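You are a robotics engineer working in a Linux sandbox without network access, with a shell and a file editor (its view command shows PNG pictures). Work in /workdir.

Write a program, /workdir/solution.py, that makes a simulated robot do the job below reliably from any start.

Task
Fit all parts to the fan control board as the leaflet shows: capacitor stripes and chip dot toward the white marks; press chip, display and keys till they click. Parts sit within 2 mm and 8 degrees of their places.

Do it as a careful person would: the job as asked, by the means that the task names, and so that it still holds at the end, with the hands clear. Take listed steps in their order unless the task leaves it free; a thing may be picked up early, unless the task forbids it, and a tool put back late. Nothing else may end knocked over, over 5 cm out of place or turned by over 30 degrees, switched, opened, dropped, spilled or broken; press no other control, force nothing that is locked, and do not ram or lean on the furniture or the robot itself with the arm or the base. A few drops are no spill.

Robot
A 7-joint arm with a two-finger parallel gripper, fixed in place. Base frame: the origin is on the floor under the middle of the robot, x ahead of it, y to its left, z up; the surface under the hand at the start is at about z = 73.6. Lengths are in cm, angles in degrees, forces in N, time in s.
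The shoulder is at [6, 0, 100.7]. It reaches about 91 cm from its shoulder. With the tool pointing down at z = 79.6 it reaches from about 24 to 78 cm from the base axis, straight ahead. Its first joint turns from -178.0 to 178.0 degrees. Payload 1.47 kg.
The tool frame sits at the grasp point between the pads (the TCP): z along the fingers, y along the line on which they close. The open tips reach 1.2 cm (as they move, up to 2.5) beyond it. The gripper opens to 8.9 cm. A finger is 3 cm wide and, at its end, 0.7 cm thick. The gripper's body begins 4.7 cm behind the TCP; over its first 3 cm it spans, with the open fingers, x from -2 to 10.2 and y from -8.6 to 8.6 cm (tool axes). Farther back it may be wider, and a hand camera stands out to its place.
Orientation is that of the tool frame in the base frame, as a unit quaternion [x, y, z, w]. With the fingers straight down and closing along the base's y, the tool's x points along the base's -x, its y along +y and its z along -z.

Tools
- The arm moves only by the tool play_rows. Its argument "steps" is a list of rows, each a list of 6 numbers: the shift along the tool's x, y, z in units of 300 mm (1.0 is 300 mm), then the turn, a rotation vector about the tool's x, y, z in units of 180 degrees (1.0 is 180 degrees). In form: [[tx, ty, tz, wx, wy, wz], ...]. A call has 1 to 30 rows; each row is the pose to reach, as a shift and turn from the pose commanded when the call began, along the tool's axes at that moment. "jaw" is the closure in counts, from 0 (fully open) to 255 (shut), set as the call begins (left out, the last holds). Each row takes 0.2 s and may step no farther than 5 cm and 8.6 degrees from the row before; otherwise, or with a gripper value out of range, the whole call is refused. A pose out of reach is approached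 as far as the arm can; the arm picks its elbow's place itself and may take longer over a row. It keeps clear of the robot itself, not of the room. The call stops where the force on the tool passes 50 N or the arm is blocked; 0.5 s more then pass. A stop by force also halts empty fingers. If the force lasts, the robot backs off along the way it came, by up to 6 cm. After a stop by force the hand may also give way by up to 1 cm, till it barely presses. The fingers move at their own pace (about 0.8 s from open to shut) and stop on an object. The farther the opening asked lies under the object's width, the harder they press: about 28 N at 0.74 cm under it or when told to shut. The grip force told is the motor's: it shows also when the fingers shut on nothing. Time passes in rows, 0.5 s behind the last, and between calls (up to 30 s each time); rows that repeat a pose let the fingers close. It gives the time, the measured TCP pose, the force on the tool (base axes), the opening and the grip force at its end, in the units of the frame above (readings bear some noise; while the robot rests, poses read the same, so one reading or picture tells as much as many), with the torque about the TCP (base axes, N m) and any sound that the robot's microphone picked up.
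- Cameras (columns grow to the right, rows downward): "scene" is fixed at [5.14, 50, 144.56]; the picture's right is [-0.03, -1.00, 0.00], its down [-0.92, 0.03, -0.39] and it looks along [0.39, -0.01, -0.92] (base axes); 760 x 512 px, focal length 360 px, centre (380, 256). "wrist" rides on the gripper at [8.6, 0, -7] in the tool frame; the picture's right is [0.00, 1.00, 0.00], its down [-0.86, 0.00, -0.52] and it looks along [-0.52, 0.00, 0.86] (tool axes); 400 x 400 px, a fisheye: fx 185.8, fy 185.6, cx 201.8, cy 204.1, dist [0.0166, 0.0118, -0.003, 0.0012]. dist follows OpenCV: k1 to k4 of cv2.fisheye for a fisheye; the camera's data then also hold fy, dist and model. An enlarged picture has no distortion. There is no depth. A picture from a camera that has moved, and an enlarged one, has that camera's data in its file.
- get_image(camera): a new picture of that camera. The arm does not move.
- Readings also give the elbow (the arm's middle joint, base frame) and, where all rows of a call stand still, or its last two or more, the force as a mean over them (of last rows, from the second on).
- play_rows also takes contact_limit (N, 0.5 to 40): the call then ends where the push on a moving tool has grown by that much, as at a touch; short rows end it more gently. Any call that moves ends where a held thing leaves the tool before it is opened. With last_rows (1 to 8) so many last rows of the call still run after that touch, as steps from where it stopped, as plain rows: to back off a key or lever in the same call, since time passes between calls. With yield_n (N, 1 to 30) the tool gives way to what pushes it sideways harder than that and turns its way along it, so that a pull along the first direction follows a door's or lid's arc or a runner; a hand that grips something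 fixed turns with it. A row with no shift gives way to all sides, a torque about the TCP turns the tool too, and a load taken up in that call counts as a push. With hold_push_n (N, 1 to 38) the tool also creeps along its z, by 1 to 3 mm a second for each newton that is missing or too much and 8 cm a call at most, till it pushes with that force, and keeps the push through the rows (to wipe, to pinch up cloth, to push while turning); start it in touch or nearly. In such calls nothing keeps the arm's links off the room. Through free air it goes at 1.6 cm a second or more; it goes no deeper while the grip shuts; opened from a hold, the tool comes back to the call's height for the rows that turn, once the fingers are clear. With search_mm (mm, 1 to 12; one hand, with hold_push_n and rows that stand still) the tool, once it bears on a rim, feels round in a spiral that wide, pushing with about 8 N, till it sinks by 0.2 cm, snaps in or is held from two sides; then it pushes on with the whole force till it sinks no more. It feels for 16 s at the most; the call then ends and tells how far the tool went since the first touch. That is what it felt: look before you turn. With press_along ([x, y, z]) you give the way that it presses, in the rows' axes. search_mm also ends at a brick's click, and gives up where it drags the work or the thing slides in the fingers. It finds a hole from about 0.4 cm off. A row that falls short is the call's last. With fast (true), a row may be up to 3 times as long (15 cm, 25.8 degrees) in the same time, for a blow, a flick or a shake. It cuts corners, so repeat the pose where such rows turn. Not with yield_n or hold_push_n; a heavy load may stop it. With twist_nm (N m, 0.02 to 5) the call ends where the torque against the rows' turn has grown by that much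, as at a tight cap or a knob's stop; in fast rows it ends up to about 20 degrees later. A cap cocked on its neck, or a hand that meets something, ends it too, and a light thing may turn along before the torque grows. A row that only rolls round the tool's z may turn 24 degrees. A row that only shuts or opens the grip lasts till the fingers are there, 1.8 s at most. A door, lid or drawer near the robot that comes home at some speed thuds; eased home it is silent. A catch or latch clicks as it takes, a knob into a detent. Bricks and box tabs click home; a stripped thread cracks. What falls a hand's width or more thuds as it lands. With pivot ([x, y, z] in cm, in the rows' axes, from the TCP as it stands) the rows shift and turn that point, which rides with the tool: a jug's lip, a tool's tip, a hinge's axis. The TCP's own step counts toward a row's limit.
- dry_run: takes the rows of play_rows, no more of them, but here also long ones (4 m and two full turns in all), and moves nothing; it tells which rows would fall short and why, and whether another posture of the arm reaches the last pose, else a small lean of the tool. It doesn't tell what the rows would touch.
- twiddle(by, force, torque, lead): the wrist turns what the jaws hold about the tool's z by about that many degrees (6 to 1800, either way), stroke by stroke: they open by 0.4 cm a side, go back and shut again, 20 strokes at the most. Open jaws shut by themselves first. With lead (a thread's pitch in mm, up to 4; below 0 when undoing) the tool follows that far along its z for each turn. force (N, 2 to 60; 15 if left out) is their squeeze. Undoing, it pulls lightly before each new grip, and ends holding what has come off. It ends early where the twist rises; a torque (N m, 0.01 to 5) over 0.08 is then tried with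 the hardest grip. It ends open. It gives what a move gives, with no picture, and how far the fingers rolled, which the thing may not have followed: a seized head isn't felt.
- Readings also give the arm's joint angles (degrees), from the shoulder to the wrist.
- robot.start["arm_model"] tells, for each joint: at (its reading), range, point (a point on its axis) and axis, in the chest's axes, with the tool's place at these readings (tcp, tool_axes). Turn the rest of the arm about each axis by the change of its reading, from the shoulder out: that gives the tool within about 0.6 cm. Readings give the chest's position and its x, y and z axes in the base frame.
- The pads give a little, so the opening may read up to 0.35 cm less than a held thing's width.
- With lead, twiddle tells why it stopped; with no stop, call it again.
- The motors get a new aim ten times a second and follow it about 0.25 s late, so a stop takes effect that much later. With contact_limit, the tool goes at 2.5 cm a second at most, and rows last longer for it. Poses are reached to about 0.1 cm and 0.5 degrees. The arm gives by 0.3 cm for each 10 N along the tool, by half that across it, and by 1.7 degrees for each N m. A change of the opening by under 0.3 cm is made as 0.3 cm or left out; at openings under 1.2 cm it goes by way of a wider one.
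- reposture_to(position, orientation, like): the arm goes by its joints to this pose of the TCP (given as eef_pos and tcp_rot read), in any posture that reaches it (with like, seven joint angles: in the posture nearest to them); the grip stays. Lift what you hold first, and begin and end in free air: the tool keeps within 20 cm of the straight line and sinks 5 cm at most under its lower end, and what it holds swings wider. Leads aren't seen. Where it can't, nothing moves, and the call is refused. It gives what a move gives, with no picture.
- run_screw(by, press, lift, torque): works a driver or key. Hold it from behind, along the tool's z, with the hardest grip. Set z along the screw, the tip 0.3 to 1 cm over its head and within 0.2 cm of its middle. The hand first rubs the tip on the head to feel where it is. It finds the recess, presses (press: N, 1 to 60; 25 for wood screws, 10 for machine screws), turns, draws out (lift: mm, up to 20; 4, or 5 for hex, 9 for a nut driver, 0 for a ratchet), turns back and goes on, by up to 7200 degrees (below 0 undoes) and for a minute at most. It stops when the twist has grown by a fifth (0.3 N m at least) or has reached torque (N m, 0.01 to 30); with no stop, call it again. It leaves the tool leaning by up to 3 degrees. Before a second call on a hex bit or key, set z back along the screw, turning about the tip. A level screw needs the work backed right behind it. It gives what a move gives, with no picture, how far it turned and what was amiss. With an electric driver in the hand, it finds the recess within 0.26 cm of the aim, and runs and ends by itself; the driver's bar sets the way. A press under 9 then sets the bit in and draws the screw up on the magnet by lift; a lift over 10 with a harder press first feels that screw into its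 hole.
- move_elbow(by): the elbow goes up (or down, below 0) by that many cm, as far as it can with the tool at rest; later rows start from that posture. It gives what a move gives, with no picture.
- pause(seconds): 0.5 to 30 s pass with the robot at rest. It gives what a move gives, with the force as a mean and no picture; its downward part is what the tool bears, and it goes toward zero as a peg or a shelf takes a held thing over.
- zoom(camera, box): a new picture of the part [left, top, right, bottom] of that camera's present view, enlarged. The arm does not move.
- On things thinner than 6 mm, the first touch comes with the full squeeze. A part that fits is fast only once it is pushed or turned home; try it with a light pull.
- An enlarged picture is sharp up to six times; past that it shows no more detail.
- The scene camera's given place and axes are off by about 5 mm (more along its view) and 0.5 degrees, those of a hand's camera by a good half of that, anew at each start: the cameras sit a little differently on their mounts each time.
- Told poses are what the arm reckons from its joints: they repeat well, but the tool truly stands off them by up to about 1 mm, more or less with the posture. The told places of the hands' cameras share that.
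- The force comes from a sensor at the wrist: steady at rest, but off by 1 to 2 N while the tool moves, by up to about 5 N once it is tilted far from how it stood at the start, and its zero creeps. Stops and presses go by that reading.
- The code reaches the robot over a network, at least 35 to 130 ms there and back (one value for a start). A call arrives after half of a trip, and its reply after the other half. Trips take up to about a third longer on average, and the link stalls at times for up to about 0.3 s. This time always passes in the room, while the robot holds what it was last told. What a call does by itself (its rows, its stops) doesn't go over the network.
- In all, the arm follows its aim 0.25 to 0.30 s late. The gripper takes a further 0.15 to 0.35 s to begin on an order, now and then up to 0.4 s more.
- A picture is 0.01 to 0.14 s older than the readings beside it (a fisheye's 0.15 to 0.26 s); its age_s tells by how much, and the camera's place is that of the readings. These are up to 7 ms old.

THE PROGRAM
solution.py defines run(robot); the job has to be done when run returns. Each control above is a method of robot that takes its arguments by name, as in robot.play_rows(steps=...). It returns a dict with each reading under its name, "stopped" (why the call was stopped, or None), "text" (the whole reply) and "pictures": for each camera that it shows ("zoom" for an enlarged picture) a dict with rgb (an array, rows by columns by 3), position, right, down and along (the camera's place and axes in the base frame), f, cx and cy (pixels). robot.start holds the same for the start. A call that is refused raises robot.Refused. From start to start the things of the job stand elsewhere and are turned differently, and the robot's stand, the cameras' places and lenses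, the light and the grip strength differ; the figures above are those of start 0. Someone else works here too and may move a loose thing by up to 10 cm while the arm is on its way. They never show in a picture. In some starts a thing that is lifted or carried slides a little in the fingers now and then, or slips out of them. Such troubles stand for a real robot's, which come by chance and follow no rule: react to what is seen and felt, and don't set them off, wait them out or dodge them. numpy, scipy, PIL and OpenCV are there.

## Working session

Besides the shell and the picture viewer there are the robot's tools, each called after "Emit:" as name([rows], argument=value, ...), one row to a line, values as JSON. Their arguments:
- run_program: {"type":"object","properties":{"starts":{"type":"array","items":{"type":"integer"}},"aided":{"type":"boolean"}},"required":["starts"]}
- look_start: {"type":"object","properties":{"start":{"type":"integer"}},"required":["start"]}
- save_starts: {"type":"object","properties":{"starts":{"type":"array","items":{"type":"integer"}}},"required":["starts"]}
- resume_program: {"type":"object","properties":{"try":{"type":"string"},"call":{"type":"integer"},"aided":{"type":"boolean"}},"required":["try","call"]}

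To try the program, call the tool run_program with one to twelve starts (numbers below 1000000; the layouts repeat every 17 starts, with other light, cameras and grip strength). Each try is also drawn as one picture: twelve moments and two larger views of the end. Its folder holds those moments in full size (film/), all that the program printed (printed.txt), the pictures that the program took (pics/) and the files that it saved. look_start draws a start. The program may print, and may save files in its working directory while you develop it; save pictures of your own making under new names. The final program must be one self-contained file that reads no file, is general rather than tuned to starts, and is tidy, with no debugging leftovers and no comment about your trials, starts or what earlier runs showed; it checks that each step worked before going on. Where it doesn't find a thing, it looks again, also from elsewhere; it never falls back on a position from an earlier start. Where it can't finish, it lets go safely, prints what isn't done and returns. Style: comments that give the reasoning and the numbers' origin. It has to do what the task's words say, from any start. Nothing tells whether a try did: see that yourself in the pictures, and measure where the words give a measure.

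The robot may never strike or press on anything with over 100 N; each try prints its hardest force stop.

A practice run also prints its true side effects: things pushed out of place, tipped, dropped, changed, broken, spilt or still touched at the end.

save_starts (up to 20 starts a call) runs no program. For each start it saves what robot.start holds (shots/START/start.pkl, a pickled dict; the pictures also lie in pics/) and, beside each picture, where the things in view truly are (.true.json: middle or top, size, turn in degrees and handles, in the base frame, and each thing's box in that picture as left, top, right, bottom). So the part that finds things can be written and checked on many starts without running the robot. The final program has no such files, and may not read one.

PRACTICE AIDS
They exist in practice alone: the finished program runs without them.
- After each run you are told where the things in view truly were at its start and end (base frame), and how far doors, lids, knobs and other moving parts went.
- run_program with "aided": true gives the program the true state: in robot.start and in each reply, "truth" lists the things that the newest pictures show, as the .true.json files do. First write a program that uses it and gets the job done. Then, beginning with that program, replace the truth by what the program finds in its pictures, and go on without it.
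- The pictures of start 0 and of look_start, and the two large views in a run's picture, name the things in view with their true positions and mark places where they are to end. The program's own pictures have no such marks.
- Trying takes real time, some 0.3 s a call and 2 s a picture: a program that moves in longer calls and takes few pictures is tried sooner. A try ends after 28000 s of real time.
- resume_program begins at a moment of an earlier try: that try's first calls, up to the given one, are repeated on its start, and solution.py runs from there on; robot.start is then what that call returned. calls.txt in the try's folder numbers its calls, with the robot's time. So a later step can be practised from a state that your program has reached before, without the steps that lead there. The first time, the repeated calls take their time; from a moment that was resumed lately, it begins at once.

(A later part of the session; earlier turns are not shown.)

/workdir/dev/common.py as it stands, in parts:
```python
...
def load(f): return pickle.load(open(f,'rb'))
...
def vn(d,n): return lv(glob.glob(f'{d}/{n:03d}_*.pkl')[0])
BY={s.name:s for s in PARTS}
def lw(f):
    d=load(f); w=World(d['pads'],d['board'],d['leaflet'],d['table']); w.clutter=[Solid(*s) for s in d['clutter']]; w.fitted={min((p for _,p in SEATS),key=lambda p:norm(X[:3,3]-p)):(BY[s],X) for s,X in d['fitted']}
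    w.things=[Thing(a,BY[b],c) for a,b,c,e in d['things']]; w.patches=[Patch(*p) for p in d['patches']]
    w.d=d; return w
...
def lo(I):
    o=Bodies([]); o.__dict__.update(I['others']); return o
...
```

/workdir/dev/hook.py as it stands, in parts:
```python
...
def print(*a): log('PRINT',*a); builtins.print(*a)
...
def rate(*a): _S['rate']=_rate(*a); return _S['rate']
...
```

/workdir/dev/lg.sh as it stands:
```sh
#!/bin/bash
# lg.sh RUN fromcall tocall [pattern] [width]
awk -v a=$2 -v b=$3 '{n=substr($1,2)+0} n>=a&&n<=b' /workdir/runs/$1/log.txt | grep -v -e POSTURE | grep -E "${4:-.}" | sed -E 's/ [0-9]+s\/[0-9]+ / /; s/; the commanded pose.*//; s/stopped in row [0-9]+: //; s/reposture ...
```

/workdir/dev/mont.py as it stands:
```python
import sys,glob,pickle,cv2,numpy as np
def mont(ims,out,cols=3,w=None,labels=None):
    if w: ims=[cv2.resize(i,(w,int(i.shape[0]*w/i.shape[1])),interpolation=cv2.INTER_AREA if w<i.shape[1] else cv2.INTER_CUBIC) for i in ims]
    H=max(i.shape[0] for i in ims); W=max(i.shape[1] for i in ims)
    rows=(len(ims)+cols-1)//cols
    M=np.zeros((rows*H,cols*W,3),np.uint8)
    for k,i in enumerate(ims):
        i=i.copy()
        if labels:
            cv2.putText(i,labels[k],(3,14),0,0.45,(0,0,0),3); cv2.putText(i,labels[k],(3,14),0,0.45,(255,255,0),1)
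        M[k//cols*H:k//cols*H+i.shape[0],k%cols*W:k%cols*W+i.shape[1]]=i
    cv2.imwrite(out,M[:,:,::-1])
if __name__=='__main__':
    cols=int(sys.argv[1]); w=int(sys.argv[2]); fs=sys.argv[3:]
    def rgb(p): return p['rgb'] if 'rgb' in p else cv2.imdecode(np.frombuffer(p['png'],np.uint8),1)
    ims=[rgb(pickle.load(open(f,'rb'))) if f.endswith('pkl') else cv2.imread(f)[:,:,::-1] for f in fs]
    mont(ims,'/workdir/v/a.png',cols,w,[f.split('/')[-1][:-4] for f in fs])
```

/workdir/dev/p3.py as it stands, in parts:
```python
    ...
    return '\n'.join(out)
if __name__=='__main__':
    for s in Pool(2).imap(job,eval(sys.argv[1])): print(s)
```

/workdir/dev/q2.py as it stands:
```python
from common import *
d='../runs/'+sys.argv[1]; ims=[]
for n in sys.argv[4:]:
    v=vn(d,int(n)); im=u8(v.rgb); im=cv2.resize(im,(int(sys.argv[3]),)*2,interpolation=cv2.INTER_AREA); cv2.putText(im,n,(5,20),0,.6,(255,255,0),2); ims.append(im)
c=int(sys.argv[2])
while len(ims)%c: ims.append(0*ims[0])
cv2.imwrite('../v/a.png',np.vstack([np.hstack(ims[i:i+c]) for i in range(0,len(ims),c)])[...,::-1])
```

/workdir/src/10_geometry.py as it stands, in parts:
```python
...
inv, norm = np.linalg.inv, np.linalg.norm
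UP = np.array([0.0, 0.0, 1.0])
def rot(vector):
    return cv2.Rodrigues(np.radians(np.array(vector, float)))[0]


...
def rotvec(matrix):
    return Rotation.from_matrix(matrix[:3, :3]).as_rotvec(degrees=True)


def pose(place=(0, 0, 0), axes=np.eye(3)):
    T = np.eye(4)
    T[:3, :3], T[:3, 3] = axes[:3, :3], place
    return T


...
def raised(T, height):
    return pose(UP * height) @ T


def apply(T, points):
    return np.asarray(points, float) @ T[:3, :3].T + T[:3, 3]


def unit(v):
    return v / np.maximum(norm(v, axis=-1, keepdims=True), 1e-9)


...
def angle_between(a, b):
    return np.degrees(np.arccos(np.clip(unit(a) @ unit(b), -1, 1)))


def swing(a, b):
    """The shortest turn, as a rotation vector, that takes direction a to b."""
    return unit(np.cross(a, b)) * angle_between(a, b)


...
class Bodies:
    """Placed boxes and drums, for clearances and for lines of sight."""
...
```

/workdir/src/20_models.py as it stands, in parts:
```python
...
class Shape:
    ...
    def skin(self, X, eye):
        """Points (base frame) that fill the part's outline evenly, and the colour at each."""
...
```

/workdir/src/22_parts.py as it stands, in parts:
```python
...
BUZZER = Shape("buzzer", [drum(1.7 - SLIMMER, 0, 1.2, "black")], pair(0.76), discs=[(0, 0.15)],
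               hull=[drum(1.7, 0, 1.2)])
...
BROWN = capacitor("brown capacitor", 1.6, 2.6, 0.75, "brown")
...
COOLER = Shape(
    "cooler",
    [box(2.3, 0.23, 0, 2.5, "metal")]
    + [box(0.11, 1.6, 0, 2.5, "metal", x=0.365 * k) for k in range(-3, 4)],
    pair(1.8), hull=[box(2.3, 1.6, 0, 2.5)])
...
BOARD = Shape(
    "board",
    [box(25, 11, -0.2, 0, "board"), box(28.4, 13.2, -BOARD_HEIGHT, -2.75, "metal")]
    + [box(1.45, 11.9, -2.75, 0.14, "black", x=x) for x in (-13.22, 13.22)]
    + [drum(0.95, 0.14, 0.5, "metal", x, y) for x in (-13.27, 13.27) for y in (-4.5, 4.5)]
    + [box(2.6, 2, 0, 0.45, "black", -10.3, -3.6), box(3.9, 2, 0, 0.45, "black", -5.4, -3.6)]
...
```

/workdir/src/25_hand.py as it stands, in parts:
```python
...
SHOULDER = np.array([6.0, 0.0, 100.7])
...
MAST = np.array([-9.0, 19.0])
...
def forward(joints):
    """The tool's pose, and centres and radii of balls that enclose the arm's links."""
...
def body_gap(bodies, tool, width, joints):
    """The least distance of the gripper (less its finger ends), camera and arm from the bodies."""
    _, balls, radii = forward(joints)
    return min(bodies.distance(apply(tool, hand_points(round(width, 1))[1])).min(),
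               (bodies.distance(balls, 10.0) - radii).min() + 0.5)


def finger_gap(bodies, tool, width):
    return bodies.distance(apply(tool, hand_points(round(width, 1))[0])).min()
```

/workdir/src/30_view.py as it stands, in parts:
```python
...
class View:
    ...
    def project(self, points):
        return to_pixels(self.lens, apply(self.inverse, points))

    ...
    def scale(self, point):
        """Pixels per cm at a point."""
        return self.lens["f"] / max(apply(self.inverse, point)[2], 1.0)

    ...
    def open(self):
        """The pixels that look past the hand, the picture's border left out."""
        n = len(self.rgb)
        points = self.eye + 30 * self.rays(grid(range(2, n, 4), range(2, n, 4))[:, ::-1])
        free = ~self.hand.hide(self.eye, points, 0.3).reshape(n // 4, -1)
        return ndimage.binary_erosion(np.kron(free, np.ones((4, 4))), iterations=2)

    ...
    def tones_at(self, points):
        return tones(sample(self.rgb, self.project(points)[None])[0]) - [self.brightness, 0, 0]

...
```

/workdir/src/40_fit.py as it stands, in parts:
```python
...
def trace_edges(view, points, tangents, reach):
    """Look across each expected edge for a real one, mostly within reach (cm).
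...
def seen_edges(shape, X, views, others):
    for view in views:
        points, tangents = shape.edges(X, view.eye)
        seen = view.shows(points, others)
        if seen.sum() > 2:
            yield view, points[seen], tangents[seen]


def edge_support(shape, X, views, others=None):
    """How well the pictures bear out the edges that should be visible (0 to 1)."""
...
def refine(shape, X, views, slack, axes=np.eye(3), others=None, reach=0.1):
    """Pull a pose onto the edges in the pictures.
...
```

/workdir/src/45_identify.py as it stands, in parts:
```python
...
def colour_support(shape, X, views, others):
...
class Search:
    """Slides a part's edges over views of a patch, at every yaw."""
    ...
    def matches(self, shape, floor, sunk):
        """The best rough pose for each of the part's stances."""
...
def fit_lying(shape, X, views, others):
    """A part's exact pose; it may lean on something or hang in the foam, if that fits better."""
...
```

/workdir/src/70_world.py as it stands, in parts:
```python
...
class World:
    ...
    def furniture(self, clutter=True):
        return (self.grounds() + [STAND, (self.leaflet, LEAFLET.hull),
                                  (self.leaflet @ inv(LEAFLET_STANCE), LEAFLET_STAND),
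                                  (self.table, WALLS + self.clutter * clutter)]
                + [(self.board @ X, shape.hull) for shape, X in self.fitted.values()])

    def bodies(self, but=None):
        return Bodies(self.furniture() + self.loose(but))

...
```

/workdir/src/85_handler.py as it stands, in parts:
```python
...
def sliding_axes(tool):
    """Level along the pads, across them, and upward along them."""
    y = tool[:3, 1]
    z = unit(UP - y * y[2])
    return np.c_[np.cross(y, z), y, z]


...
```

```bash
cd /workdir && grep -a -E " v(22[6-9]|23[0-9]|24[0-3])\]" runs/021_start14/log.txt | sed -E 's/ [0-9]+s\/[0-9]+ / /; s/  +/ /g; s/(^|[^0-9])0\./\1./g' | grep -v -e tap -e board| cut -c1-140; n=$(grep -a -n "===== cooler" runs/021_start18/log.txt | head -1 | sed -E 's/.*\[([0-9]+) .*/\1/'); grep -a "id.*cooler" runs/021_start18/log.txt | head -3 | cut -c1-150; dev/lg.sh 021_start18 $n $((n+250)) 'plan|PRINT|===|seat|heard| id|False|tap|confirm' 130 | head -30; grep -a final runs/021_start18/log.txt | awk '{printf "%s %s %s; ", $5,$(NF-1),$NF}'
```

```text
[874 v226] id [223, 224, 225] [ 36.35 -30.57 74.57] .62 brown capacitor True T[-.03 -.06 -.05] tilt 90/90 yaw -0
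[874 v226] plan r43 t90 -> t180 [ 33.79 -34.92 77.17] c3.2 w1.6 lean35/55 tip[-.2 -.2 1.1] y[-.71 .71 -. ]
[879 v227] confirm [-.06 .07 . ] rate .58 T[ .03 -.13 -.06] tilt 90/90 yaw -1
[887 v228] load [.02 .02 .07] [-. . .] w 1.61 17.1 sup .71 T[ . -.09 -.08] tilt 90/90 yaw 0
[888 v228] REFUSED reposture_to it found no way there; nothing moved [-81.11 25.21 -. 157.22 -54.67 -56.37 -2.35] [ 31.73 -33.94 82.51]
[892 v229] load [-.32 -.01 .12] [ . 12. -.] w 1.61 16.9 sup .76 T[-.21 .13 -.02] tilt 179/168 yaw 2
[905 v232] id [229, 230, 231] [ 33.79 -34.89 74.57] .39 brown capacitor True T[ .5 -.24 .14] tilt 168/180 yaw -19
[914 v235] id [229, 230, 231, 232, 233, 234] [ 33.79 -34.89 74.57] .45 brown capacitor True T[ .39 -.22 .22] tilt 168/176 yaw -9
[914 v235] plan r46 t0 -> seat c1.0 w1.6 lean0/0 tip[-. . .3] y[.5 .87 . ]
[918 v236] confirm [-. . .] rate .59 T[-. -. .01] tilt 0/0 yaw 1
[926 v237] load [.02 .06 .02] [ . . -.] w 1.55 17.1 sup .75 T[ .02 -.03 -5.02] tilt 0/0 yaw 1
[929 v238] load [-.02 -.01 -.02] [ . . -.] w 1.55 16.7 sup .75 T[ 12.77 -26.63 -6.8 ] tilt 0/0 yaw 87
[933 v240] load [-.01 -.02 -.01] [-. -. .] w 1.55 16.4 sup .75 T[ 12.81 -26.58 -3.43] tilt 0/0 yaw 87
[940 v240] eased [ .02 -.02 .22] [ 1.22 -2.63 .68]
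[946 v242] seat [ .08 -.03 .06] 1.09 .48 T[ 12.73 -26.6 -1.82] tilt 0/0 yaw 87
[950 v242] top [. . .03]
[953 v242] pressed [ .07 . -.03] [-7.67 -3.65 24.78] False
[955 v242] ===== brown capacitor (3.8, -.2, 0)
[955 v242] plan r44 t176 -> t90 [ 32.53 -35.25 75.36] c2.9 w1.6 lean27/60 tip[.2 .6 1.4] y[-.97 .26 . ]
[959 v243] confirm [-.19 .12 . ] rate .57 T[ .58 -.33 .22] tilt 168/176 yaw -6
[135 139s/175 v68]  id [62, 63, 64, 65, 66, 67] [27.66 25.97 74.91] 0.43 cooler False T[ 0.01 -0.12  0.06] tilt 90/90 yaw 0
[1588 2272s/4303 v369]  id [366, 367, 368] [42.57 44.26 77.78] 0.59 cooler True T[ 0.07 -0.03  0.55] tilt 180/0 yaw 0
[1646 2354s/4798 v379]  id [376, 377, 378] [42.79 44.49 77.75] 0.14 cooler False T[ 3.15  4.26 -0.21] tilt 90/90 yaw 134
1528 v359] ===== cooler (5.8, 3.6, 0)
1528 v359] plan r33 t90 -> seat c4.0 w2.3 lean60/30 tip[-. .7 1.9] y[1. -. .]
1533 v360] confirm [-.06 -.06 -.] rate .47 T[.07 -.06 .06] tilt 90/90 yaw 1
1553 v364] tap [.1 -.01 .09] [-.27 -.03 -.12]
1556 v364] tap [-. -.03 -.03] [-.2 .75 2.38]
1563 v366] seat [-.23 .03 .36] 2.3 .66 T[-.04 -.09 .49] tilt 180/0 yaw 0
1576 v366] pressed [.47 .41 .42] [-2.82 -4.73 41.5] False
1578 v366] PRINT cooler: after pressing, its top is +.42 cm off
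1588 v369] id [366, 367, 368] [42.5 44.2 77.7] .59 cooler True T[.07 -.03 .55] tilt 180/0 yaw 0
1588 v369] plan r58 t0 -> seat c.8 w1.6 lean5/5 tip[-. -. 1.5] y[. 1. .]
1592 v370] confirm [.05 .03 .01] rate .53 T[.02 -.06 .54] tilt 180/0 yaw -0
1610 v374] tap [-.02 -.04 .16] [.04 .04 -.09]
1613 v374] tap [-.02 -.06 -.01] [-.09 .07 1.24]
1620 v376] seat [-.25 -.02 .27] 1.82 .71 T[.03 -.07 .49] tilt 180/0 yaw 0
1634 v376] play_rows heard None stopped the arm was blocked
1634 v376] pressed [1.13 1.16 .44] [7.42 7.32 35.4] False
1636 v376] PRINT cooler: after pressing, its top is +.44 cm off
1646 v379] id [376, 377, 378] [42.7 44.4 77.7] .14 cooler False T[3.15 4.26 -.21] tilt 90/90 yaw 134
1717 v420] id [417, 418, 419] [47.9 49.8 74.9] .7 cooler True T[.09 -.15 .01] tilt 90/90 yaw -0
1717 v420] plan r65 t90 -> t90 [30.8 29.3 75.7] c.7 w2.3 lean5/5 tip[-. -.1 1.3] y[-1. . -.]
1722 v421] confirm [-.01 -.01 .] rate .75 T[.1 -.14 .01] tilt 90/90 yaw 0
1747 v426] id [423, 424, 425] [29.9 30.3 74.9] .68 cooler True T[.05 -.11 .1] tilt 90/90 yaw -0
1747 v426] plan r39 t90 -> seat c2.9 w2.3 lean65/25 tip[. .8 .9] y[1. -. .]
1754 v427] confirm [-.03 -.01 .] rate .76 T[.08 -.1 .1] tilt 90/90 yaw 1
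1773 v431] tap [.02 .08 .44] [.39 -1.36 5.6]
1776 v431] tap [. -.01 .04] [.04 .08 .06]
display 0.57 0.0; chip 0.38 3.28; white 0.59 0.0; white 0.59 0.0; white 0.61 0.0; red 0.56 0.0; terminal 0.26 0.0; buzzer 0.0 0.0; relay 0.59 0.77; relay 0.54 0.87; relay 0.52 1.4; purple 0.37 2.14; purple 0.44 1.96; brown 0.47 3.1; brown 0.49 3.08; choke 0.55 0.0; yellow 0.6 0.0; grey 0.45 0.0; cooler 0.43 0.0; transformer 0.49 1.24; 
```

```bash
cd /workdir && grep -a -A12 "final transformer" runs/021_start18/log.txt | cut -c1-140; for s in 14 4 12; do grep -a final runs/021_start$s/log.txt | awk '{printf "%s %s %s; ", substr($5,1,3),$(NF-1),$NF}'; echo; done;  ls runs/021_start18/*amiss* runs/021_start14/*amiss*; cd dev; python3 q2.py 021_start18 4 330 $(ls ../runs/021_start18/*amiss* | sed -E 's#.*/([0-9]+)_.*#\1#') 62 63 64 66
```

```text
[1844 2600s/5465 v443]   final transformer 0.49 1.24
[1844 2600s/5465 v443] ===== buzzer (-1.2, -3.6, 0)
[1854 2614s/5483 v446]  id [443, 444, 445] [32.61 44.24 77.78] 0.54 buzzer True T[ 0.13 -0.14 -0.02] tilt 0/3 yaw -39
[1855 2619s/5488 v446]   board False [0. 0. 0.] 0.0
[1857 2620s/5490 v447]    seat [ 0.05  0.06 -0.1 ] 3.54 0.57 T[ 0.19 -0.14 -0.06] tilt 0/0 yaw 1
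[1861 2628s/5505 v447]    top [0.06 0.05 0.  ]
[1865 2633s/5581 v447]    pressed [ 0.08  0.07 -0.03] [-4.55 -6.45 23.65] False
[1867 2636s/5603 v447] PRINT All parts are fitted.
[1867 2636s/5603 v447] end
dis 0.61 0.0; chi 0.35 4.14; whi 0.68 0.0; whi 0.71 0.0; whi 0.73 0.0; red 0.58 0.0; ter 0.34 0.0; buz 0.0 0.0; rel 0.57 0.64; rel 0.59 1.13; rel 0.55 1.39; pur 0.48 2.17; pur 0.48 2.07; bro 0.46 3.2; bro 0.44 3.42; cho 0.48 0.0; yel 0.38 0.0; coo 0.45 0.0; tra 0.46 1.12; 
dis 0.6 0.0; chi 0.31 2.7; whi 0.57 0.0; whi 0.52 0.0; whi 0.5 0.0; red 0.44 0.0; ter 0.29 0.0; buz 0.49 0.0; rel 0.51 0.48; rel 0.41 0.48; rel 0.52 1.32; pur 0.47 2.17; pur 0.45 2.17; bro 0.1 0.95; bro 0.49 3.48; cho 0.37 0.0; yel 0.36 0.0; gre 0.4 0.0; coo 0.44 0.0; 
dis 0.61 0.0; whi 0.59 0.0; whi 0.6 0.0; whi 0.61 0.0; red 0.65 0.0; ter 0.55 0.0; pur 0.42 0.35; pur 0.56 1.97; bro 0.53 3.25; bro 0.52 3.11; gre 0.52 0.0; coo 0.43 0.0; tra 0.47 1.29; 
runs/021_start14/324_amiss.pkl
runs/021_start14/325_amiss.pkl
runs/021_start14/326_amiss.pkl
runs/021_start14/327_amiss.pkl
runs/021_start18/439_amiss.pkl
runs/021_start18/440_amiss.pkl
runs/021_start18/441_amiss.pkl
runs/021_start18/442_amiss.pkl
```

View /workdir/v/a.png

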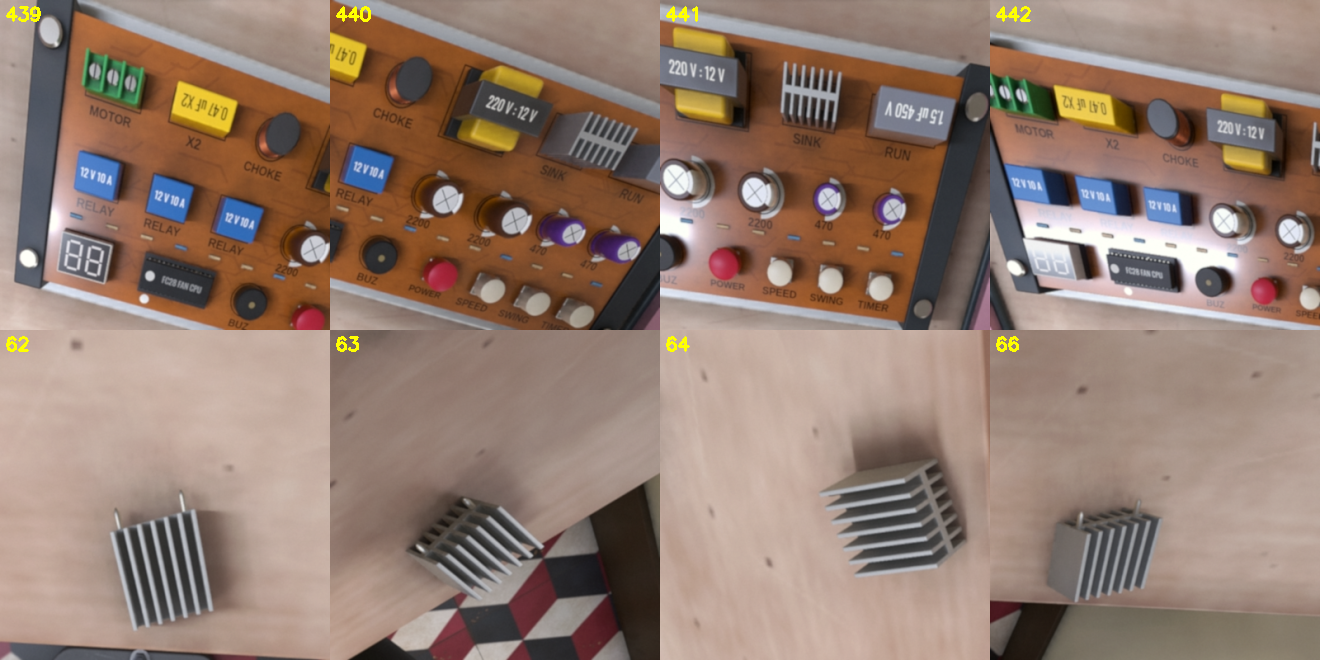

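```bash
cd /workdir/dev && cat > q5.py <<'E'
from common import *
d='../runs/021_start18'
I=load(glob.glob(d+'/i062_6*')[0]); views=[vn(d,n) for n in I['views']]; o=lo(I); print(I['cells'].min(0),I['cells'].max(0),len(I['cells']),apply(I['m'][2],COOLER.middle))
S=Search(views,I['cells'])
for m in S.matches(COOLER,*I['floors'][0]):
    X=fit_lying(COOLER,m.pose,views,o); print(round(m.score,2),apply(m.pose,COOLER.middle),m.pose[:3,2],apply(X,COOLER.middle),rate(COOLER,X,views,o))
for z in(-.5,.5): 
    X=fit_lying(COOLER,I['m'][2]@pose(UP*z),views,o); print(z,apply(X,COOLER.middle),rate(COOLER,X,views,o))
w=lw(sorted(glob.glob(d+'/w*.pk'))[-1]); views=[vn(d,n) for n in range(439,443)]; X=w.board@pose((-1.2,-3.6,0))
print(apply(inv(w.table),I['cells'].mean(0)))
for o in (w.bodies(),Bodies(w.furniture()+[(X,BUZZER.hull)])): print(edge_support(BUZZER,X,views,o),colour_support(BUZZER,X,views,o),[np.median(v.tones_at(BUZZER.skin(X,v.eye)[0]),0) for v in views])
print([(t.shape.name,t.score,t.centre) for t in w.things])
E
python3 q5.py
```

```text
[26.444 24.949 74.91 ] [28.757 26.865 74.91 ] 57 [27.004 25.543 75.644]
0.43 [27.163 25.383 76.06 ] [0.309 0.951 0.   ] [27.118 25.362 76.063] 0.25695524923429774
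0.49 [26.997 25.55  75.71 ] [0.454 0.891 0.   ] [27.008 25.537 75.647] 0.3966651463805814
0.4 [26.997 25.55  76.16 ] [-0. -0. -1.] [26.971 25.498 76.078] 0.4150329170072453
-0.5 [26.771 25.088 75.638] 0.6492713489170623
0.5 [27.208 25.96  75.645] 0.31549123998734224
[ 17.263 -36.208   0.002]
0.3450008156938237 0.6142145982109333 [array([-0.608,  0.009,  0.039]), array([-0.445,  0.014,  0.04 ]), array([-0.142, -0.015,  0.076]), array([-0.468, -0.015,  0.073])]
0.34269811213339674 0.0 [array([-0.608,  0.009,  0.039]), array([-0.445,  0.014,  0.04 ]), array([-0.142, -0.015,  0.076]), array([-0.468, -0.015,  0.073])]
[]
```

```bash
cd /workdir && grep -a -B2 -E "stopped the held thing left|slipped out" runs/0{19,20,21}*/log.txt | grep -v PRINT.*stopped | sed -E 's#runs/##; s#/log.txt##; s/  +/ /g; s/(^|[^0-9])0\./\1./g' | cut -c1-130; cat runs/021*/log.txt | grep -a REFUSED | sed -E 's/.*moved//; s/  +/ /g' | sort | uniq -c | sort -rn | head -20 > /tmp/ref.txt; cd dev; cat > q6.py <<'E'
from common import *
import re
for l in open('/tmp/ref.txt'):
    a=np.array(re.findall(r'-?\d+\.?\d*',l),float); q=a[1:8]; T,b,r=forward(q)
    print(int(a[0]),q.round().astype(int),'mast',round(norm(b[0,:2]-MAST),1),'elb',b[0].round(),'wrist r',round(norm((b[1]-SHOULDER)[:2]),1),round(b[1,2]))
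E
python3 q6.py
```

```text
019_start9-[799 1179s/1675 v238] load [ .06 .03 -. ] [ . -3. .] w 1.67 16.7 sup .74 T[ .17 -.01 -.01] tilt 31/34 yaw 2
019_start9-[800 1181s/1678 v238] POSTURE [ 10. -13.29 .04 153.44 -17.88 44.94 120.65] [29.0, 9.4, 1.8, 126.4, 7.0, 45.1, 71.7]
019_start9:[800 1181s/1678 v238] reposture_to heard None stopped the held thing left the tool; the commanded pose is now the measu
--
019_start9-[1088 1588s/2169 v320] load [ .07 .06 -.01] [-. . -.] w 1.67 16.3 sup .58 T[-.11 . .51] tilt 180/3 yaw -64
019_start9-[1089 1589s/2171 v320] POSTURE [ .12 -17.39 -.07 157.69 7.05 40.2 -104.35] [44.9, 26.8, -2.0, 102.1, 2.6, 49.2, -60.9]
019_start9:[1089 1589s/2171 v320] reposture_to heard None stopped the held thing left the tool; the commanded pose is now the meas
--
021_start14-[1165 1641s/2857 v277] load [-.02 .03 .01] [. . 1.] w 3.19 18.6 sup .77 T[-.03 -.02 -.06] tilt 90/90 yaw 1
021_start14-[1166 1642s/2860 v277] REFUSED reposture_to it found no way there; nothing moved [ 36.85 17.11 .01 114.11 -26.6 68.8 -
021_start14:[1167 1645s/2863 v277] reposture_to heard None stopped the held thing left the tool; the commanded pose is now the mea
445 [-26 -46 -15 149 -20  45  15] mast 12.6 elb [-11.   6. 125.] wrist r 18.5 124
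2 [-11  14  -2 162  59 -58  -3] mast 34.6 elb [ 18.  -3. 128.] wrist r 22.0 94
2 [ 39  34   0 111 -88 -20  63] mast 31.6 elb [ 22.  13. 122.] wrist r 46.8 98
2 [ 13 -27   0 168  52  29  87] mast 22.0 elb [ -3.  -2. 129.] wrist r 19.0 108
1 [-81  25   0 157 -55 -56  -2] mast 40.1 elb [  9. -17. 125.] wrist r 23.5 90
1 [ 93  28   0 119 -50  84 153] mast 14.2 elb [  5.  19. 124.] wrist r 43.4 99
1 [ 74  24   0 131 108 -47 -36] mast 19.8 elb [ 11.  16. 125.] wrist r 38.4 98
1 [ 71  14   0 133 -66  69 145] mast 20.3 elb [ 10.  12. 128.] wrist r 37.1 103
1 [ 71  15   0 133 -66  70 146] mast 20.3 elb [ 10.  12. 128.] wrist r 37.2 103
1 [ 66  26   0 114 -61  68 136] mast 22.2 elb [ 13.  16. 125.] wrist r 45.7 104
1 [  60  -14   -9  138  -11   27 -165] mast 25.7 elb [  6.  -2. 130.] wrist r 30.9 118
1 [ 48  -5   0 148 -57  26 -82] mast 23.9 elb [  8.   2. 130.] wrist r 29.4 107
1 [ 47  -5   0 149 -58  24 -84] mast 24.0 elb [  8.   2. 130.] wrist r 28.9 107
1 [ 41   6   0 128 -14  73 -19] mast 25.2 elb [ 12.   6. 129.] wrist r 38.4 111
1 [  40   -7    0  154  -36   11 -130] mast 24.2 elb [  7.   1. 130.] wrist r 26.7 106
1 [ 37  17   0 114 -27  69 -41] mast 28.1 elb [ 17.   8. 127.] wrist r 44.5 110
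1 [ 36   6   0 129 -26  66 -37] mast 25.8 elb [ 13.   5. 129.] wrist r 37.8 111
1 [  23   33   -3   83   25   99 -149] mast 35.8 elb [ 25.   8. 122.] wrist r 54.6 114
1 [  1  -7  -1 165  55 -15  42] mast 25.4 elb [  8.  -0. 130.] wrist r 21.5 101
1 [  -1   -4    0  161  -45  -14 -151] mast 26.3 elb [  9.  -0. 130.] wrist r 23.8 102
```

```bash
cd /workdir && dev/lg.sh 021_start12 470 830 'plan| id.*chip' 140 | head -20
```

```text
478 v202] id [199, 200, 201] [50.3 15.3 77.3] .5 chip False T[.02 -. .] tilt 180/180 yaw -180
487 v205] id [199, 200, 201, 202, 203, 204] [50.3 15.3 77.3] .5 chip False T[-.01 -.01 .] tilt 180/180 yaw -180
487 v205] plan r47 t180 -> t180 [42.3 50.8 74.6] c1.5 w4.0 lean0/0 tip[-.2 .6 .3] y[-.94 -.34 -.]
516 v211] id [208, 209, 210] [42.3 50.8 74.1] .55 chip False T[.04 -.05 -.03] tilt 180/180 yaw -1
525 v214] id [208, 209, 210, 211, 212, 213] [42.3 50.8 74.1] .58 chip False T[.04 -.07 -.01] tilt 180/180 yaw 0
525 v214] plan r62 t180 -> t180 [42.3 50.8 74.6] c1.3 w3.7 lean0/0 tip[. .3 .4] y[1. . -.]
553 v220] id [217, 218, 219] [42.3 50.8 74.1] .65 chip False T[.06 .02 .] tilt 180/180 yaw -0
562 v223] id [217, 218, 219, 220, 221, 222] [42.3 50.8 74.1] .62 chip False T[.05 .03 -.] tilt 180/180 yaw -1
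562 v223] plan r63 t180 -> t180 [42.3 50.8 74.6] c1.3 w3.7 lean0/0 tip[. .3 .4] y[-1. . .]
592 v229] id [226, 227, 228] [42.2 50.8 74.1] .55 chip False T[.05 .02 .] tilt 180/180 yaw -1
601 v232] id [226, 227, 228, 229, 230, 231] [42.2 50.8 74.1] .58 chip False T[-.02 .04 .02] tilt 180/180 yaw -0
601 v232] plan r62 t180 -> t180 [42.3 50.8 74.6] c1.4 w3.7 lean0/0 tip[-. -.3 .3] y[-1. -. -.]
629 v238] id [235, 236, 237] [42.3 50.7 74.1] .58 chip False T[.11 -.02 -.] tilt 180/180 yaw -180
638 v241] id [235, 236, 237, 238, 239, 240] [42.3 50.7 74.1] .59 chip False T[.1 -.02 -.] tilt 180/180 yaw 180
638 v241] plan r62 t180 -> t180 [42.3 50.8 74.6] c1.3 w3.7 lean0/0 tip[. .3 .4] y[-1. -. .]
666 v247] id [244, 245, 246] [42.3 50.8 74.1] .62 chip False T[.05 .04 -.05] tilt 180/180 yaw 180
675 v250] id [244, 245, 246, 247, 248, 249] [42.3 50.8 74.1] .6 chip False T[.07 .02 -.01] tilt 180/180 yaw -180
675 v250] plan r62 t180 -> t90 [42.5 50.7 75.5] c8.4 w3.7 lean60/30 tip[. .3 -.9] y[-1. . -.]
705 v256] id [253, 254, 255] [42.2 50.8 74.1] .65 chip False T[.93 -.35 .72] tilt 90/180 yaw 180
714 v259] id [253, 254, 255, 256, 257, 258] [42.2 50.8 74.1] .61 chip False T[.96 -.39 .68] tilt 90/180 yaw 180
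```

```bash
cd /workdir/dev && cat > h2.py <<'E'
from common import *
C=[c for c in load('h1.pk') if abs(c[5][3])<30 and norm(c[5][:3])<1 and (c[0][8:11]>'018')]
rng=np.random.default_rng(0)
good=[c for c in C if norm(c[5][[0,2]])<.15 and abs(c[5][3])<2.5]
hard=[c for c in C if norm(c[6][[0,2]])>.22 or abs(c[6][3])>4 or norm(c[5][[0,2]])>.22 or abs(c[5][3])>4]
hard=[c for c in hard if c[2]!='chip' or c[1]<235]
J=[(c,0,0,'hard') for c in hard]+[(c,0,0,'good') for c in good[::4]]+[(c,rng.uniform(.2,.45),rng.uniform(-5,5),'slid') for c in good[1::5]]+[(c,rng.uniform(-.3,.1),rng.choice([-1,1])*rng.uniform(10,22),'turn') for c in good[2::7]]
def pts(shape,X,v):
    for view,points,tangents in seen_edges(shape,X,[v],None):
        _,o,c,s=trace_edges(view,points,tangents,.27*shape.pitch)
        return c*np.exp(-.5*(o/s)**2),norm(np.cross(tangents,unit(points-v.eye)),axis=1),v.project(points)/v.scale(points[0])
    return np.zeros(1),np.zeros(1),np.zeros((1,2))
def f(j):
    (d,n,name,X0,t,_,_),dz,da,kind=j; sh=BY[name]; v=vn(d,n); A=sliding_axes(v.tool); views=[v]
    mid=apply(X0,sh.middle); X=pose(mid+A[:,2]*dz,rot(A[:,1]*da))@pose(-mid)@X0; mid=apply(X,sh.middle)
    sight=rot(swing(UP,mid-v.eye))
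    Ys=[refine(sh,X,views,[.1,.1,.003,.1,.1,.5],sight)]
    Ys+=[refine(sh,pose(A[:,2]*z)@X,views,[.03,.05,.15,.3,1.,.3],A,reach=.12) for z in(0,-.25,-.5)]
    Ys+=[refine(sh,pose(mid+A@[x,0,z],rot(A[:,1]*a))@pose(-mid)@X,views,[.15,.03,.15,.5,8,.5],A,reach=.15) for x,z,a in product((-.3,0,.3),(-.3,0,.3),(-15,0,15))]
    m=UP*(sh.height+sh.foot)/2
    return kind,d[8:11]+d[17:],n,name,[dict(p=pts(sh,Y,v),col=colour_support(sh,Y,views,None),d=(apply(Y,sh.middle)-mid)@A,ds=(apply(Y,sh.middle)-mid)@sight,a=rotvec(Y@inv(X))@A[:,1],e=np.r_[(t['centre']-apply(Y,m))@A,t['tilt']-angle_between(Y[:3,2],UP)]) for Y in Ys]
t=time.time(); R=Pool(2).map(f,J); pickle.dump(R,open('h2.pk','wb')); print(len(R),time.time()-t)
E
python3 h2.py; cat > h3.py <<'E'
from common import *
R=load('h2.pk')
for r in R:
    for c in r[4]:
        s,l,u=c['p']; c['mean']=s.sum()/(len(s)+5); c['s'],c['l']=s,l
def rep(name,pick,show=False):
    o={}
    for r in R:
        e=r[4][pick(r[4])]['e']; bad=abs(e[0])>.25 or abs(e[2])>.22 or abs(e[3])>6; o.setdefault(r[0],[]).append(bad)
        if show and bad and r[0] in show: print('   ',r[:4],e.round(2),r[4][0]['e'].round(2))
    print(name,{k:f"{sum(v)}/{len(v)}" for k,v in o.items()})
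def old(L):
    k=4+np.argmax([c['mean'] for c in L[4:]]); c=L[k]
    return k if (norm(c['ds'][:2])>.12 or abs(c['a'])>3) and c['mean']>1.15*L[0]['mean'] else 0
def ev(b,sa,sx,sz,m):
    def pick(L):
        E=np.array([((c['s']-b)*c['l']).sum() for c in L])/max(c['l'].sum() for c in L)
        return np.argmax([e-(k>0)*m-abs(c['a'])/sa-abs(c['d'][0])/sx-abs(c['d'][2])/sz for k,(e,c) in enumerate(zip(E,L))])
    return pick
if __name__=='__main__':
    rep('same',lambda L:0); rep('old',old); rep('best',lambda L:np.argmin([norm(c['e']*[1,0,1,.04]) for c in L]))
    for b,sa,sx,m in product((.1,.3),(150,400),(4,12),(.01,.04)): rep((b,sa,sx,m),ev(b,sa,sx,15,m))
E
python3 h3.py
```

```text
327 40.739439964294434
same {'hard': '24/61', 'good': '0/112', 'slid': '63/90', 'turn': '64/64'}
old {'hard': '26/61', 'good': '3/112', 'slid': '13/90', 'turn': '8/64'}
best {'hard': '2/61', 'good': '0/112', 'slid': '0/90', 'turn': '0/64'}
(0.1, 150, 4, 0.01) {'hard': '16/61', 'good': '1/112', 'slid': '4/90', 'turn': '12/64'}
(0.1, 150, 4, 0.04) {'hard': '17/61', 'good': '0/112', 'slid': '5/90', 'turn': '14/64'}
(0.1, 150, 12, 0.01) {'hard': '18/61', 'good': '4/112', 'slid': '5/90', 'turn': '11/64'}
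(0.1, 150, 12, 0.04) {'hard': '20/61', 'good': '2/112', 'slid': '6/90', 'turn': '13/64'}
(0.1, 400, 4, 0.01) {'hard': '22/61', 'good': '4/112', 'slid': '6/90', 'turn': '4/64'}
(0.1, 400, 4, 0.04) {'hard': '20/61', 'good': '1/112', 'slid': '7/90', 'turn': '4/64'}
(0.1, 400, 12, 0.01) {'hard': '21/61', 'good': '8/112', 'slid': '7/90', 'turn': '5/64'}
(0.1, 400, 12, 0.04) {'hard': '22/61', 'good': '4/112', 'slid': '8/90', 'turn': '6/64'}
(0.3, 150, 4, 0.01) {'hard': '16/61', 'good': '1/112', 'slid': '3/90', 'turn': '10/64'}
(0.3, 150, 4, 0.04) {'hard': '17/61', 'good': '0/112', 'slid': '4/90', 'turn': '11/64'}
(0.3, 150, 12, 0.01) {'hard': '17/61', 'good': '3/112', 'slid': '5/90', 'turn': '10/64'}
(0.3, 150, 12, 0.04) {'hard': '19/61', 'good': '1/112', 'slid': '6/90', 'turn': '11/64'}
(0.3, 400, 4, 0.01) {'hard': '21/61', 'good': '2/112', 'slid': '5/90', 'turn': '3/64'}
(0.3, 400, 4, 0.04) {'hard': '18/61', 'good': '0/112', 'slid': '6/90', 'turn': '4/64'}
(0.3, 400, 12, 0.01) {'hard': '20/61', 'good': '5/112', 'slid': '7/90', 'turn': '5/64'}
(0.3, 400, 12, 0.04) {'hard': '22/61', 'good': '3/112', 'slid': '8/90', 'turn': '5/64'}
```

```bash
cd /workdir/dev && python3 - <<'E' | sed 's/  */ /g'
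from h3 import *
rep('n',ev(.3,130,4,15,.03),('hard','slid','good'))
rep('p',ev(.3,400,4,15,.03),('turn',))
E
```

```text
 ('hard', '0199', 572, 'choke') [-0.25 -0. 0.03 3.05] [-0.25 -0. 0.03 3.05]
 ('hard', '0199', 579, 'yellow capacitor') [0.03 0.01 0.05 7.81] [0.03 0.01 0.05 7.81]
 ('hard', '0199', 580, 'yellow capacitor') [-0.68 -0.02 -0.16 20.61] [-0.64 -0.05 0.09 21.83]
 ('hard', '0201', 302, 'brown capacitor') [-0.15 -0.01 0.24 1.79] [-0.15 -0.01 0.24 1.79]
 ('hard', '0201', 303, 'brown capacitor') [-0.15 -0.04 0.23 1.79] [-0.15 -0.04 0.23 1.79]
 ('hard', '0201', 304, 'brown capacitor') [-0.14 -0.03 0.25 1.71] [-0.14 -0.03 0.25 1.71]
 ('hard', '0202', 285, 'choke') [ 0.36 -0.01 -0.21 -1.27] [ 0.3 -0. -0.24 0.76]
 ('hard', '02118', 342, 'yellow capacitor') [-0.43 0.03 0.33 14.69] [-0.43 0.03 0.33 14.69]
 ('hard', '02118', 343, 'yellow capacitor') [-0.37 -0.02 0.37 14.59] [-0.37 -0.02 0.37 14.59]
 ('hard', '02118', 360, 'cooler') [ 0.52 -0.06 -0.01 -0.47] [ 0.06 -0.06 0.01 -0.2 ]
 ('hard', '0214', 191, 'buzzer') [ 0.03 -0.03 -0.26 0.04] [-0.02 -0.03 0.04 0.91]
 ('hard', '0214', 193, 'buzzer') [-0.2 -0.01 0.07 11.78] [-0.2 -0.01 0.07 11.78]
 ('hard', '0214', 194, 'buzzer') [-0.08 -0.05 0. 9.8 ] [-0.09 -0.05 0.11 9.8 ]
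 ('hard', '0214', 196, 'buzzer') [-0.1 -0.02 0.05 9.8 ] [-0.1 -0.02 0.05 9.8 ]
 ('hard', '0214', 292, 'choke') [-0.41 -0.03 -0.24 11.11] [-0.36 -0.05 -0.32 13.79]
 ('hard', '0214', 294, 'choke') [-0.38 0.04 -0.32 13.81] [-0.38 0.04 -0.32 13.81]
 ('hard', '0214', 340, 'yellow capacitor') [ 0.33 -0.04 0.26 14.13] [ 0.33 -0.04 0.26 14.13]
 ('slid', '02112', 640, 'grey capacitor') [-0.04 -0.05 0.15 -8.28] [-0.04 -0.07 -0.3 -3.36]
 ('slid', '02114', 265, 'choke') [-0.04 -0.03 -0.29 -1.5 ] [-0.04 -0.03 -0.29 -1.5 ]
 ('slid', '02118', 336, 'yellow capacitor') [0.11 0.04 0.23 1.18] [ 0.05 0.04 -0.11 -3. ]
 ('slid', '0214', 286, 'choke') [ 0.01 0.03 -0.29 0.37] [ 0.04 0.02 -0.4 0.58]
n {'hard': '17/61', 'good': '0/112', 'slid': '4/90', 'turn': '15/64'}
 ('turn', '0199', 591, 'grey capacitor') [ 0.29 -0.15 0. -15.73] [ 0.29 -0.15 0. -15.73]
 ('turn', '02112', 311, 'chip') [-0.21 0.01 0.53 38.82] [-0.07 -0.01 0.23 9.86]
 ('turn', '02118', 336, 'yellow capacitor') [0.12 0.09 0.28 1.24] [-0.04 0.04 0.45 19.26]
p {'hard': '20/61', 'good': '1/112', 'slid': '5/90', 'turn': '3/64'}
```

```bash
cd /workdir && rm -rf src_v3 && cp -r src src_v3 && cd dev && cat ed.py && cat > q7.py <<'E'
from common import *
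# when did the brown get knocked out in start 4
last=None
for f in sorted(glob.glob('../runs/021_start4/[23][0-9][0-9]_*.pkl'))[60:]:
    p=load(f); r=sorted((t['centre'],t.get('tilt')) for t in p['truth'] if 'brown' in t['name'])
    if len(r)==2 and (last is None or max(abs(a[1]-b[1]) for a,b in zip(r,last))>2): print(f[-22:],r); last=r
for d,ns in (('../runs/021_start18',range(439,443)),('../runs/021_start14',range(324,328))):
    w=lw(sorted(glob.glob(d+'/e*.pk'))[-1]); V=[vn(d,n) for n in ns]
    o=Bodies([(w.board@X,s.hull) for s,X in w.fitted.values()])
    for vs in (V[:2],V[2:],V):
      out=[]
      for dx in ([0,0,0],[.4,-.3,0],[1.5,1,0],[3,0,0]):
        X=refine(BOARD,w.board@pose(dx),vs,[.5,.5,.001,.01,.01,2],others=o,reach=.4); out.append(f"{(inv(w.board)@X)[:2,3].round(2)} {rotvec(inv(w.board)@X)[2]:.1f} s{edge_support(BOARD,X,vs,o):.2f}")
      print(*out,sep=' | ')
E
python3 q7.py
```

```text
def sub(f,*pairs):
    import glob
    f=glob.glob('/workdir/src/'+f+'*')[0] if f[0].isdigit() else '/workdir/'+f
    s=open(f).read()
    for a,b in zip(pairs[::2],pairs[1::2]):
        if '...>' in a:
            h,t=a.split('...>'); assert s.count(h)==1,(f,h,s.count(h)); i=s.index(h); j=s.index(t,i+len(h))+len(t) if t else len(s); s=s[:i]+b+s[j:]
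        else:
            assert s.count(a)==1,(f,a,s.count(a)); s=s.replace(a,b)
    open(f,'w').write(s)
4/260_look_at_load.pkl [([44.0, 29.5, 78.4], 0), ([45.8, 32.6, 83.3], 0)]
t4/295_track_board.pkl [([41.8, 32.1, 78.1], 90), ([45.9, 33.1, 78.4], 0)]
[0.04 0.07] 0.1 s0.81 | [ 0.05 -0.17] -1.1 s0.63 | [1.51 0.79] 1.5 s0.34 | [3.08 0.07] 0.0 s0.57
[0.05 0.09] 0.0 s0.84 | [ 0.05 -0.38] -0.1 s0.56 | [1.59 0.57] 0.1 s0.42 | [2.92 0.09] 0.0 s0.61
[0.04 0.09] 0.0 s0.83 | [ 0.06 -0.25] -1.2 s0.57 | [1.56 0.57] 0.1 s0.41 | [2.92 0.09] 0.0 s0.59
[-0.01 -0.01] -0.0 s0.76 | [-0.01 -0.01] -0.0 s0.76 | [1.44 0.77] 1.6 s0.33 | [ 3.11 -0.02] -0.1 s0.48
[ 0.01 -0.03] -0.0 s0.82 | [ 0.01 -0.03] -0.0 s0.82 | [1.53 0.43] -0.1 s0.41 | [ 2.9  -0.03] 0.0 s0.65
[ 0.   -0.02] -0.0 s0.79 | [ 0.   -0.02] -0.0 s0.79 | [1.45 0.75] 1.6 s0.31 | [ 2.95 -0.03] -0.1 s0.55
```

```bash
cd /workdir/dev && awk '{n=substr($1,2)+0} n>=1248&&n<=1268' ../runs/021_start4/log.txt | sed -E 's/  +/ /g' | cut -c1-170; cat > q8.py <<'E'
from common import *
d='../runs/021_start4'; w=lw(d+'/e296.pk')
B=Bodies([(w.board@X,s.hull) for p,(s,X) in w.fitted.items() if s is BROWN])
V=[vn(d,n) for n in (292,294,295)]
for v in V:
    T=inv(w.board)@v.tool; q=v.lens['q']; print(v.n,T[:3,3],T[:3,2],T[:3,1],q,v.lens['width'],finger_gap(B,v.tool,v.lens['width']),body_gap(B,v.tool,v.lens['width'],q))
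    print([(t['centre'],t.get('tilt')) for t in v.lens['truth'] if 'brown' in t['name']])
for wd in (1.5,2.2,2.6,3.1): print(wd,finger_gap(B,raised(V[1].tool,-1.6),wd))
print([round(float(finger_gap(B,forward(q)[0],V[2].lens['width'])),1) for q in np.linspace(V[0].lens['q'],V[2].lens['q'],9)])
E
python3 q8.py; python3 q2.py 021_start4 4 330 285 293 295 296
```

```text
[1249 1803s/2992 v292] REFUSED reposture_to it found no way there; nothing moved [ 74.24 24.16 0.11 130.58 108.47 -47.17 -35.6 ] [37.07 29.22 84.35]
[1253 1808s/3000 v293] load [-0.04 0.01 0. ] [0. 0. 0.] w 1.48 22.0 sup 0.83 T[ 0.36 -0.01 -0.32] tilt 14/0 yaw 0
[1254 1808s/3001 v294] board True [ 0.05 -0.01 -0. ] -0.04
[1257 1812s/3007 v295] load [ 0.01 0.01 -0. ] [-0. 0. -0.] w 1.48 22.1 sup 0.84 T[ 0.37 -0.1 -0.32] tilt 14/0 yaw 1
[1260 1817s/3042 v295] tap [-0.05 0. 0.87] [-0.56 -0.63 17.29]
[1267 1828s/3095 v296] board True [0.06 0.53 0. ] 0.04
[1268 1828s/3095 v297] seat [ 0.17 0.07 -0.13] 5.14 0.14 T[-0.94 -0.18 0.08] tilt 91/0 yaw 2
[1268 1828s/3095 v297] PRINT choke: it does not stand in its seat
292 [-3.946  5.425  7.02 ] [ 0.245 -0.656 -0.714] [-0.935 -0.355  0.007] [ 73.1  24.3   1.4 130.5 108.3 -47.8 -35.5] 1.48 3.0 3.0
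[([44.0, 29.5, 78.4], 0), ([45.8, 32.6, 78.4], 0)]
294 [-3.841  5.382  3.62 ] [ 0.251 -0.654 -0.714] [-0.931 -0.364  0.006] [ 74.4  29.3   0.5 131.7 102.8 -45.8 -27.3] 1.48 3.0 3.0
[([44.0, 29.5, 78.4], 0), ([45.8, 32.6, 78.4], 0)]
295 [-3.238  3.41   9.33 ] [-0.002  0.002 -1.   ] [-0.653  0.757  0.003] [ 51.7   2.4 -10.7 132.    0.6  45.7 119.7] 3.08 3.0 3.0
[([41.8, 32.1, 78.1], 90), ([45.9, 33.1, 78.4], 0)]
1.5 3.0
2.2 3.0
2.6 3.0
3.1 3.0
[3.0, 3.0, 3.0, 3.0, 3.0, 3.0, 3.0, 3.0, 3.0]
```

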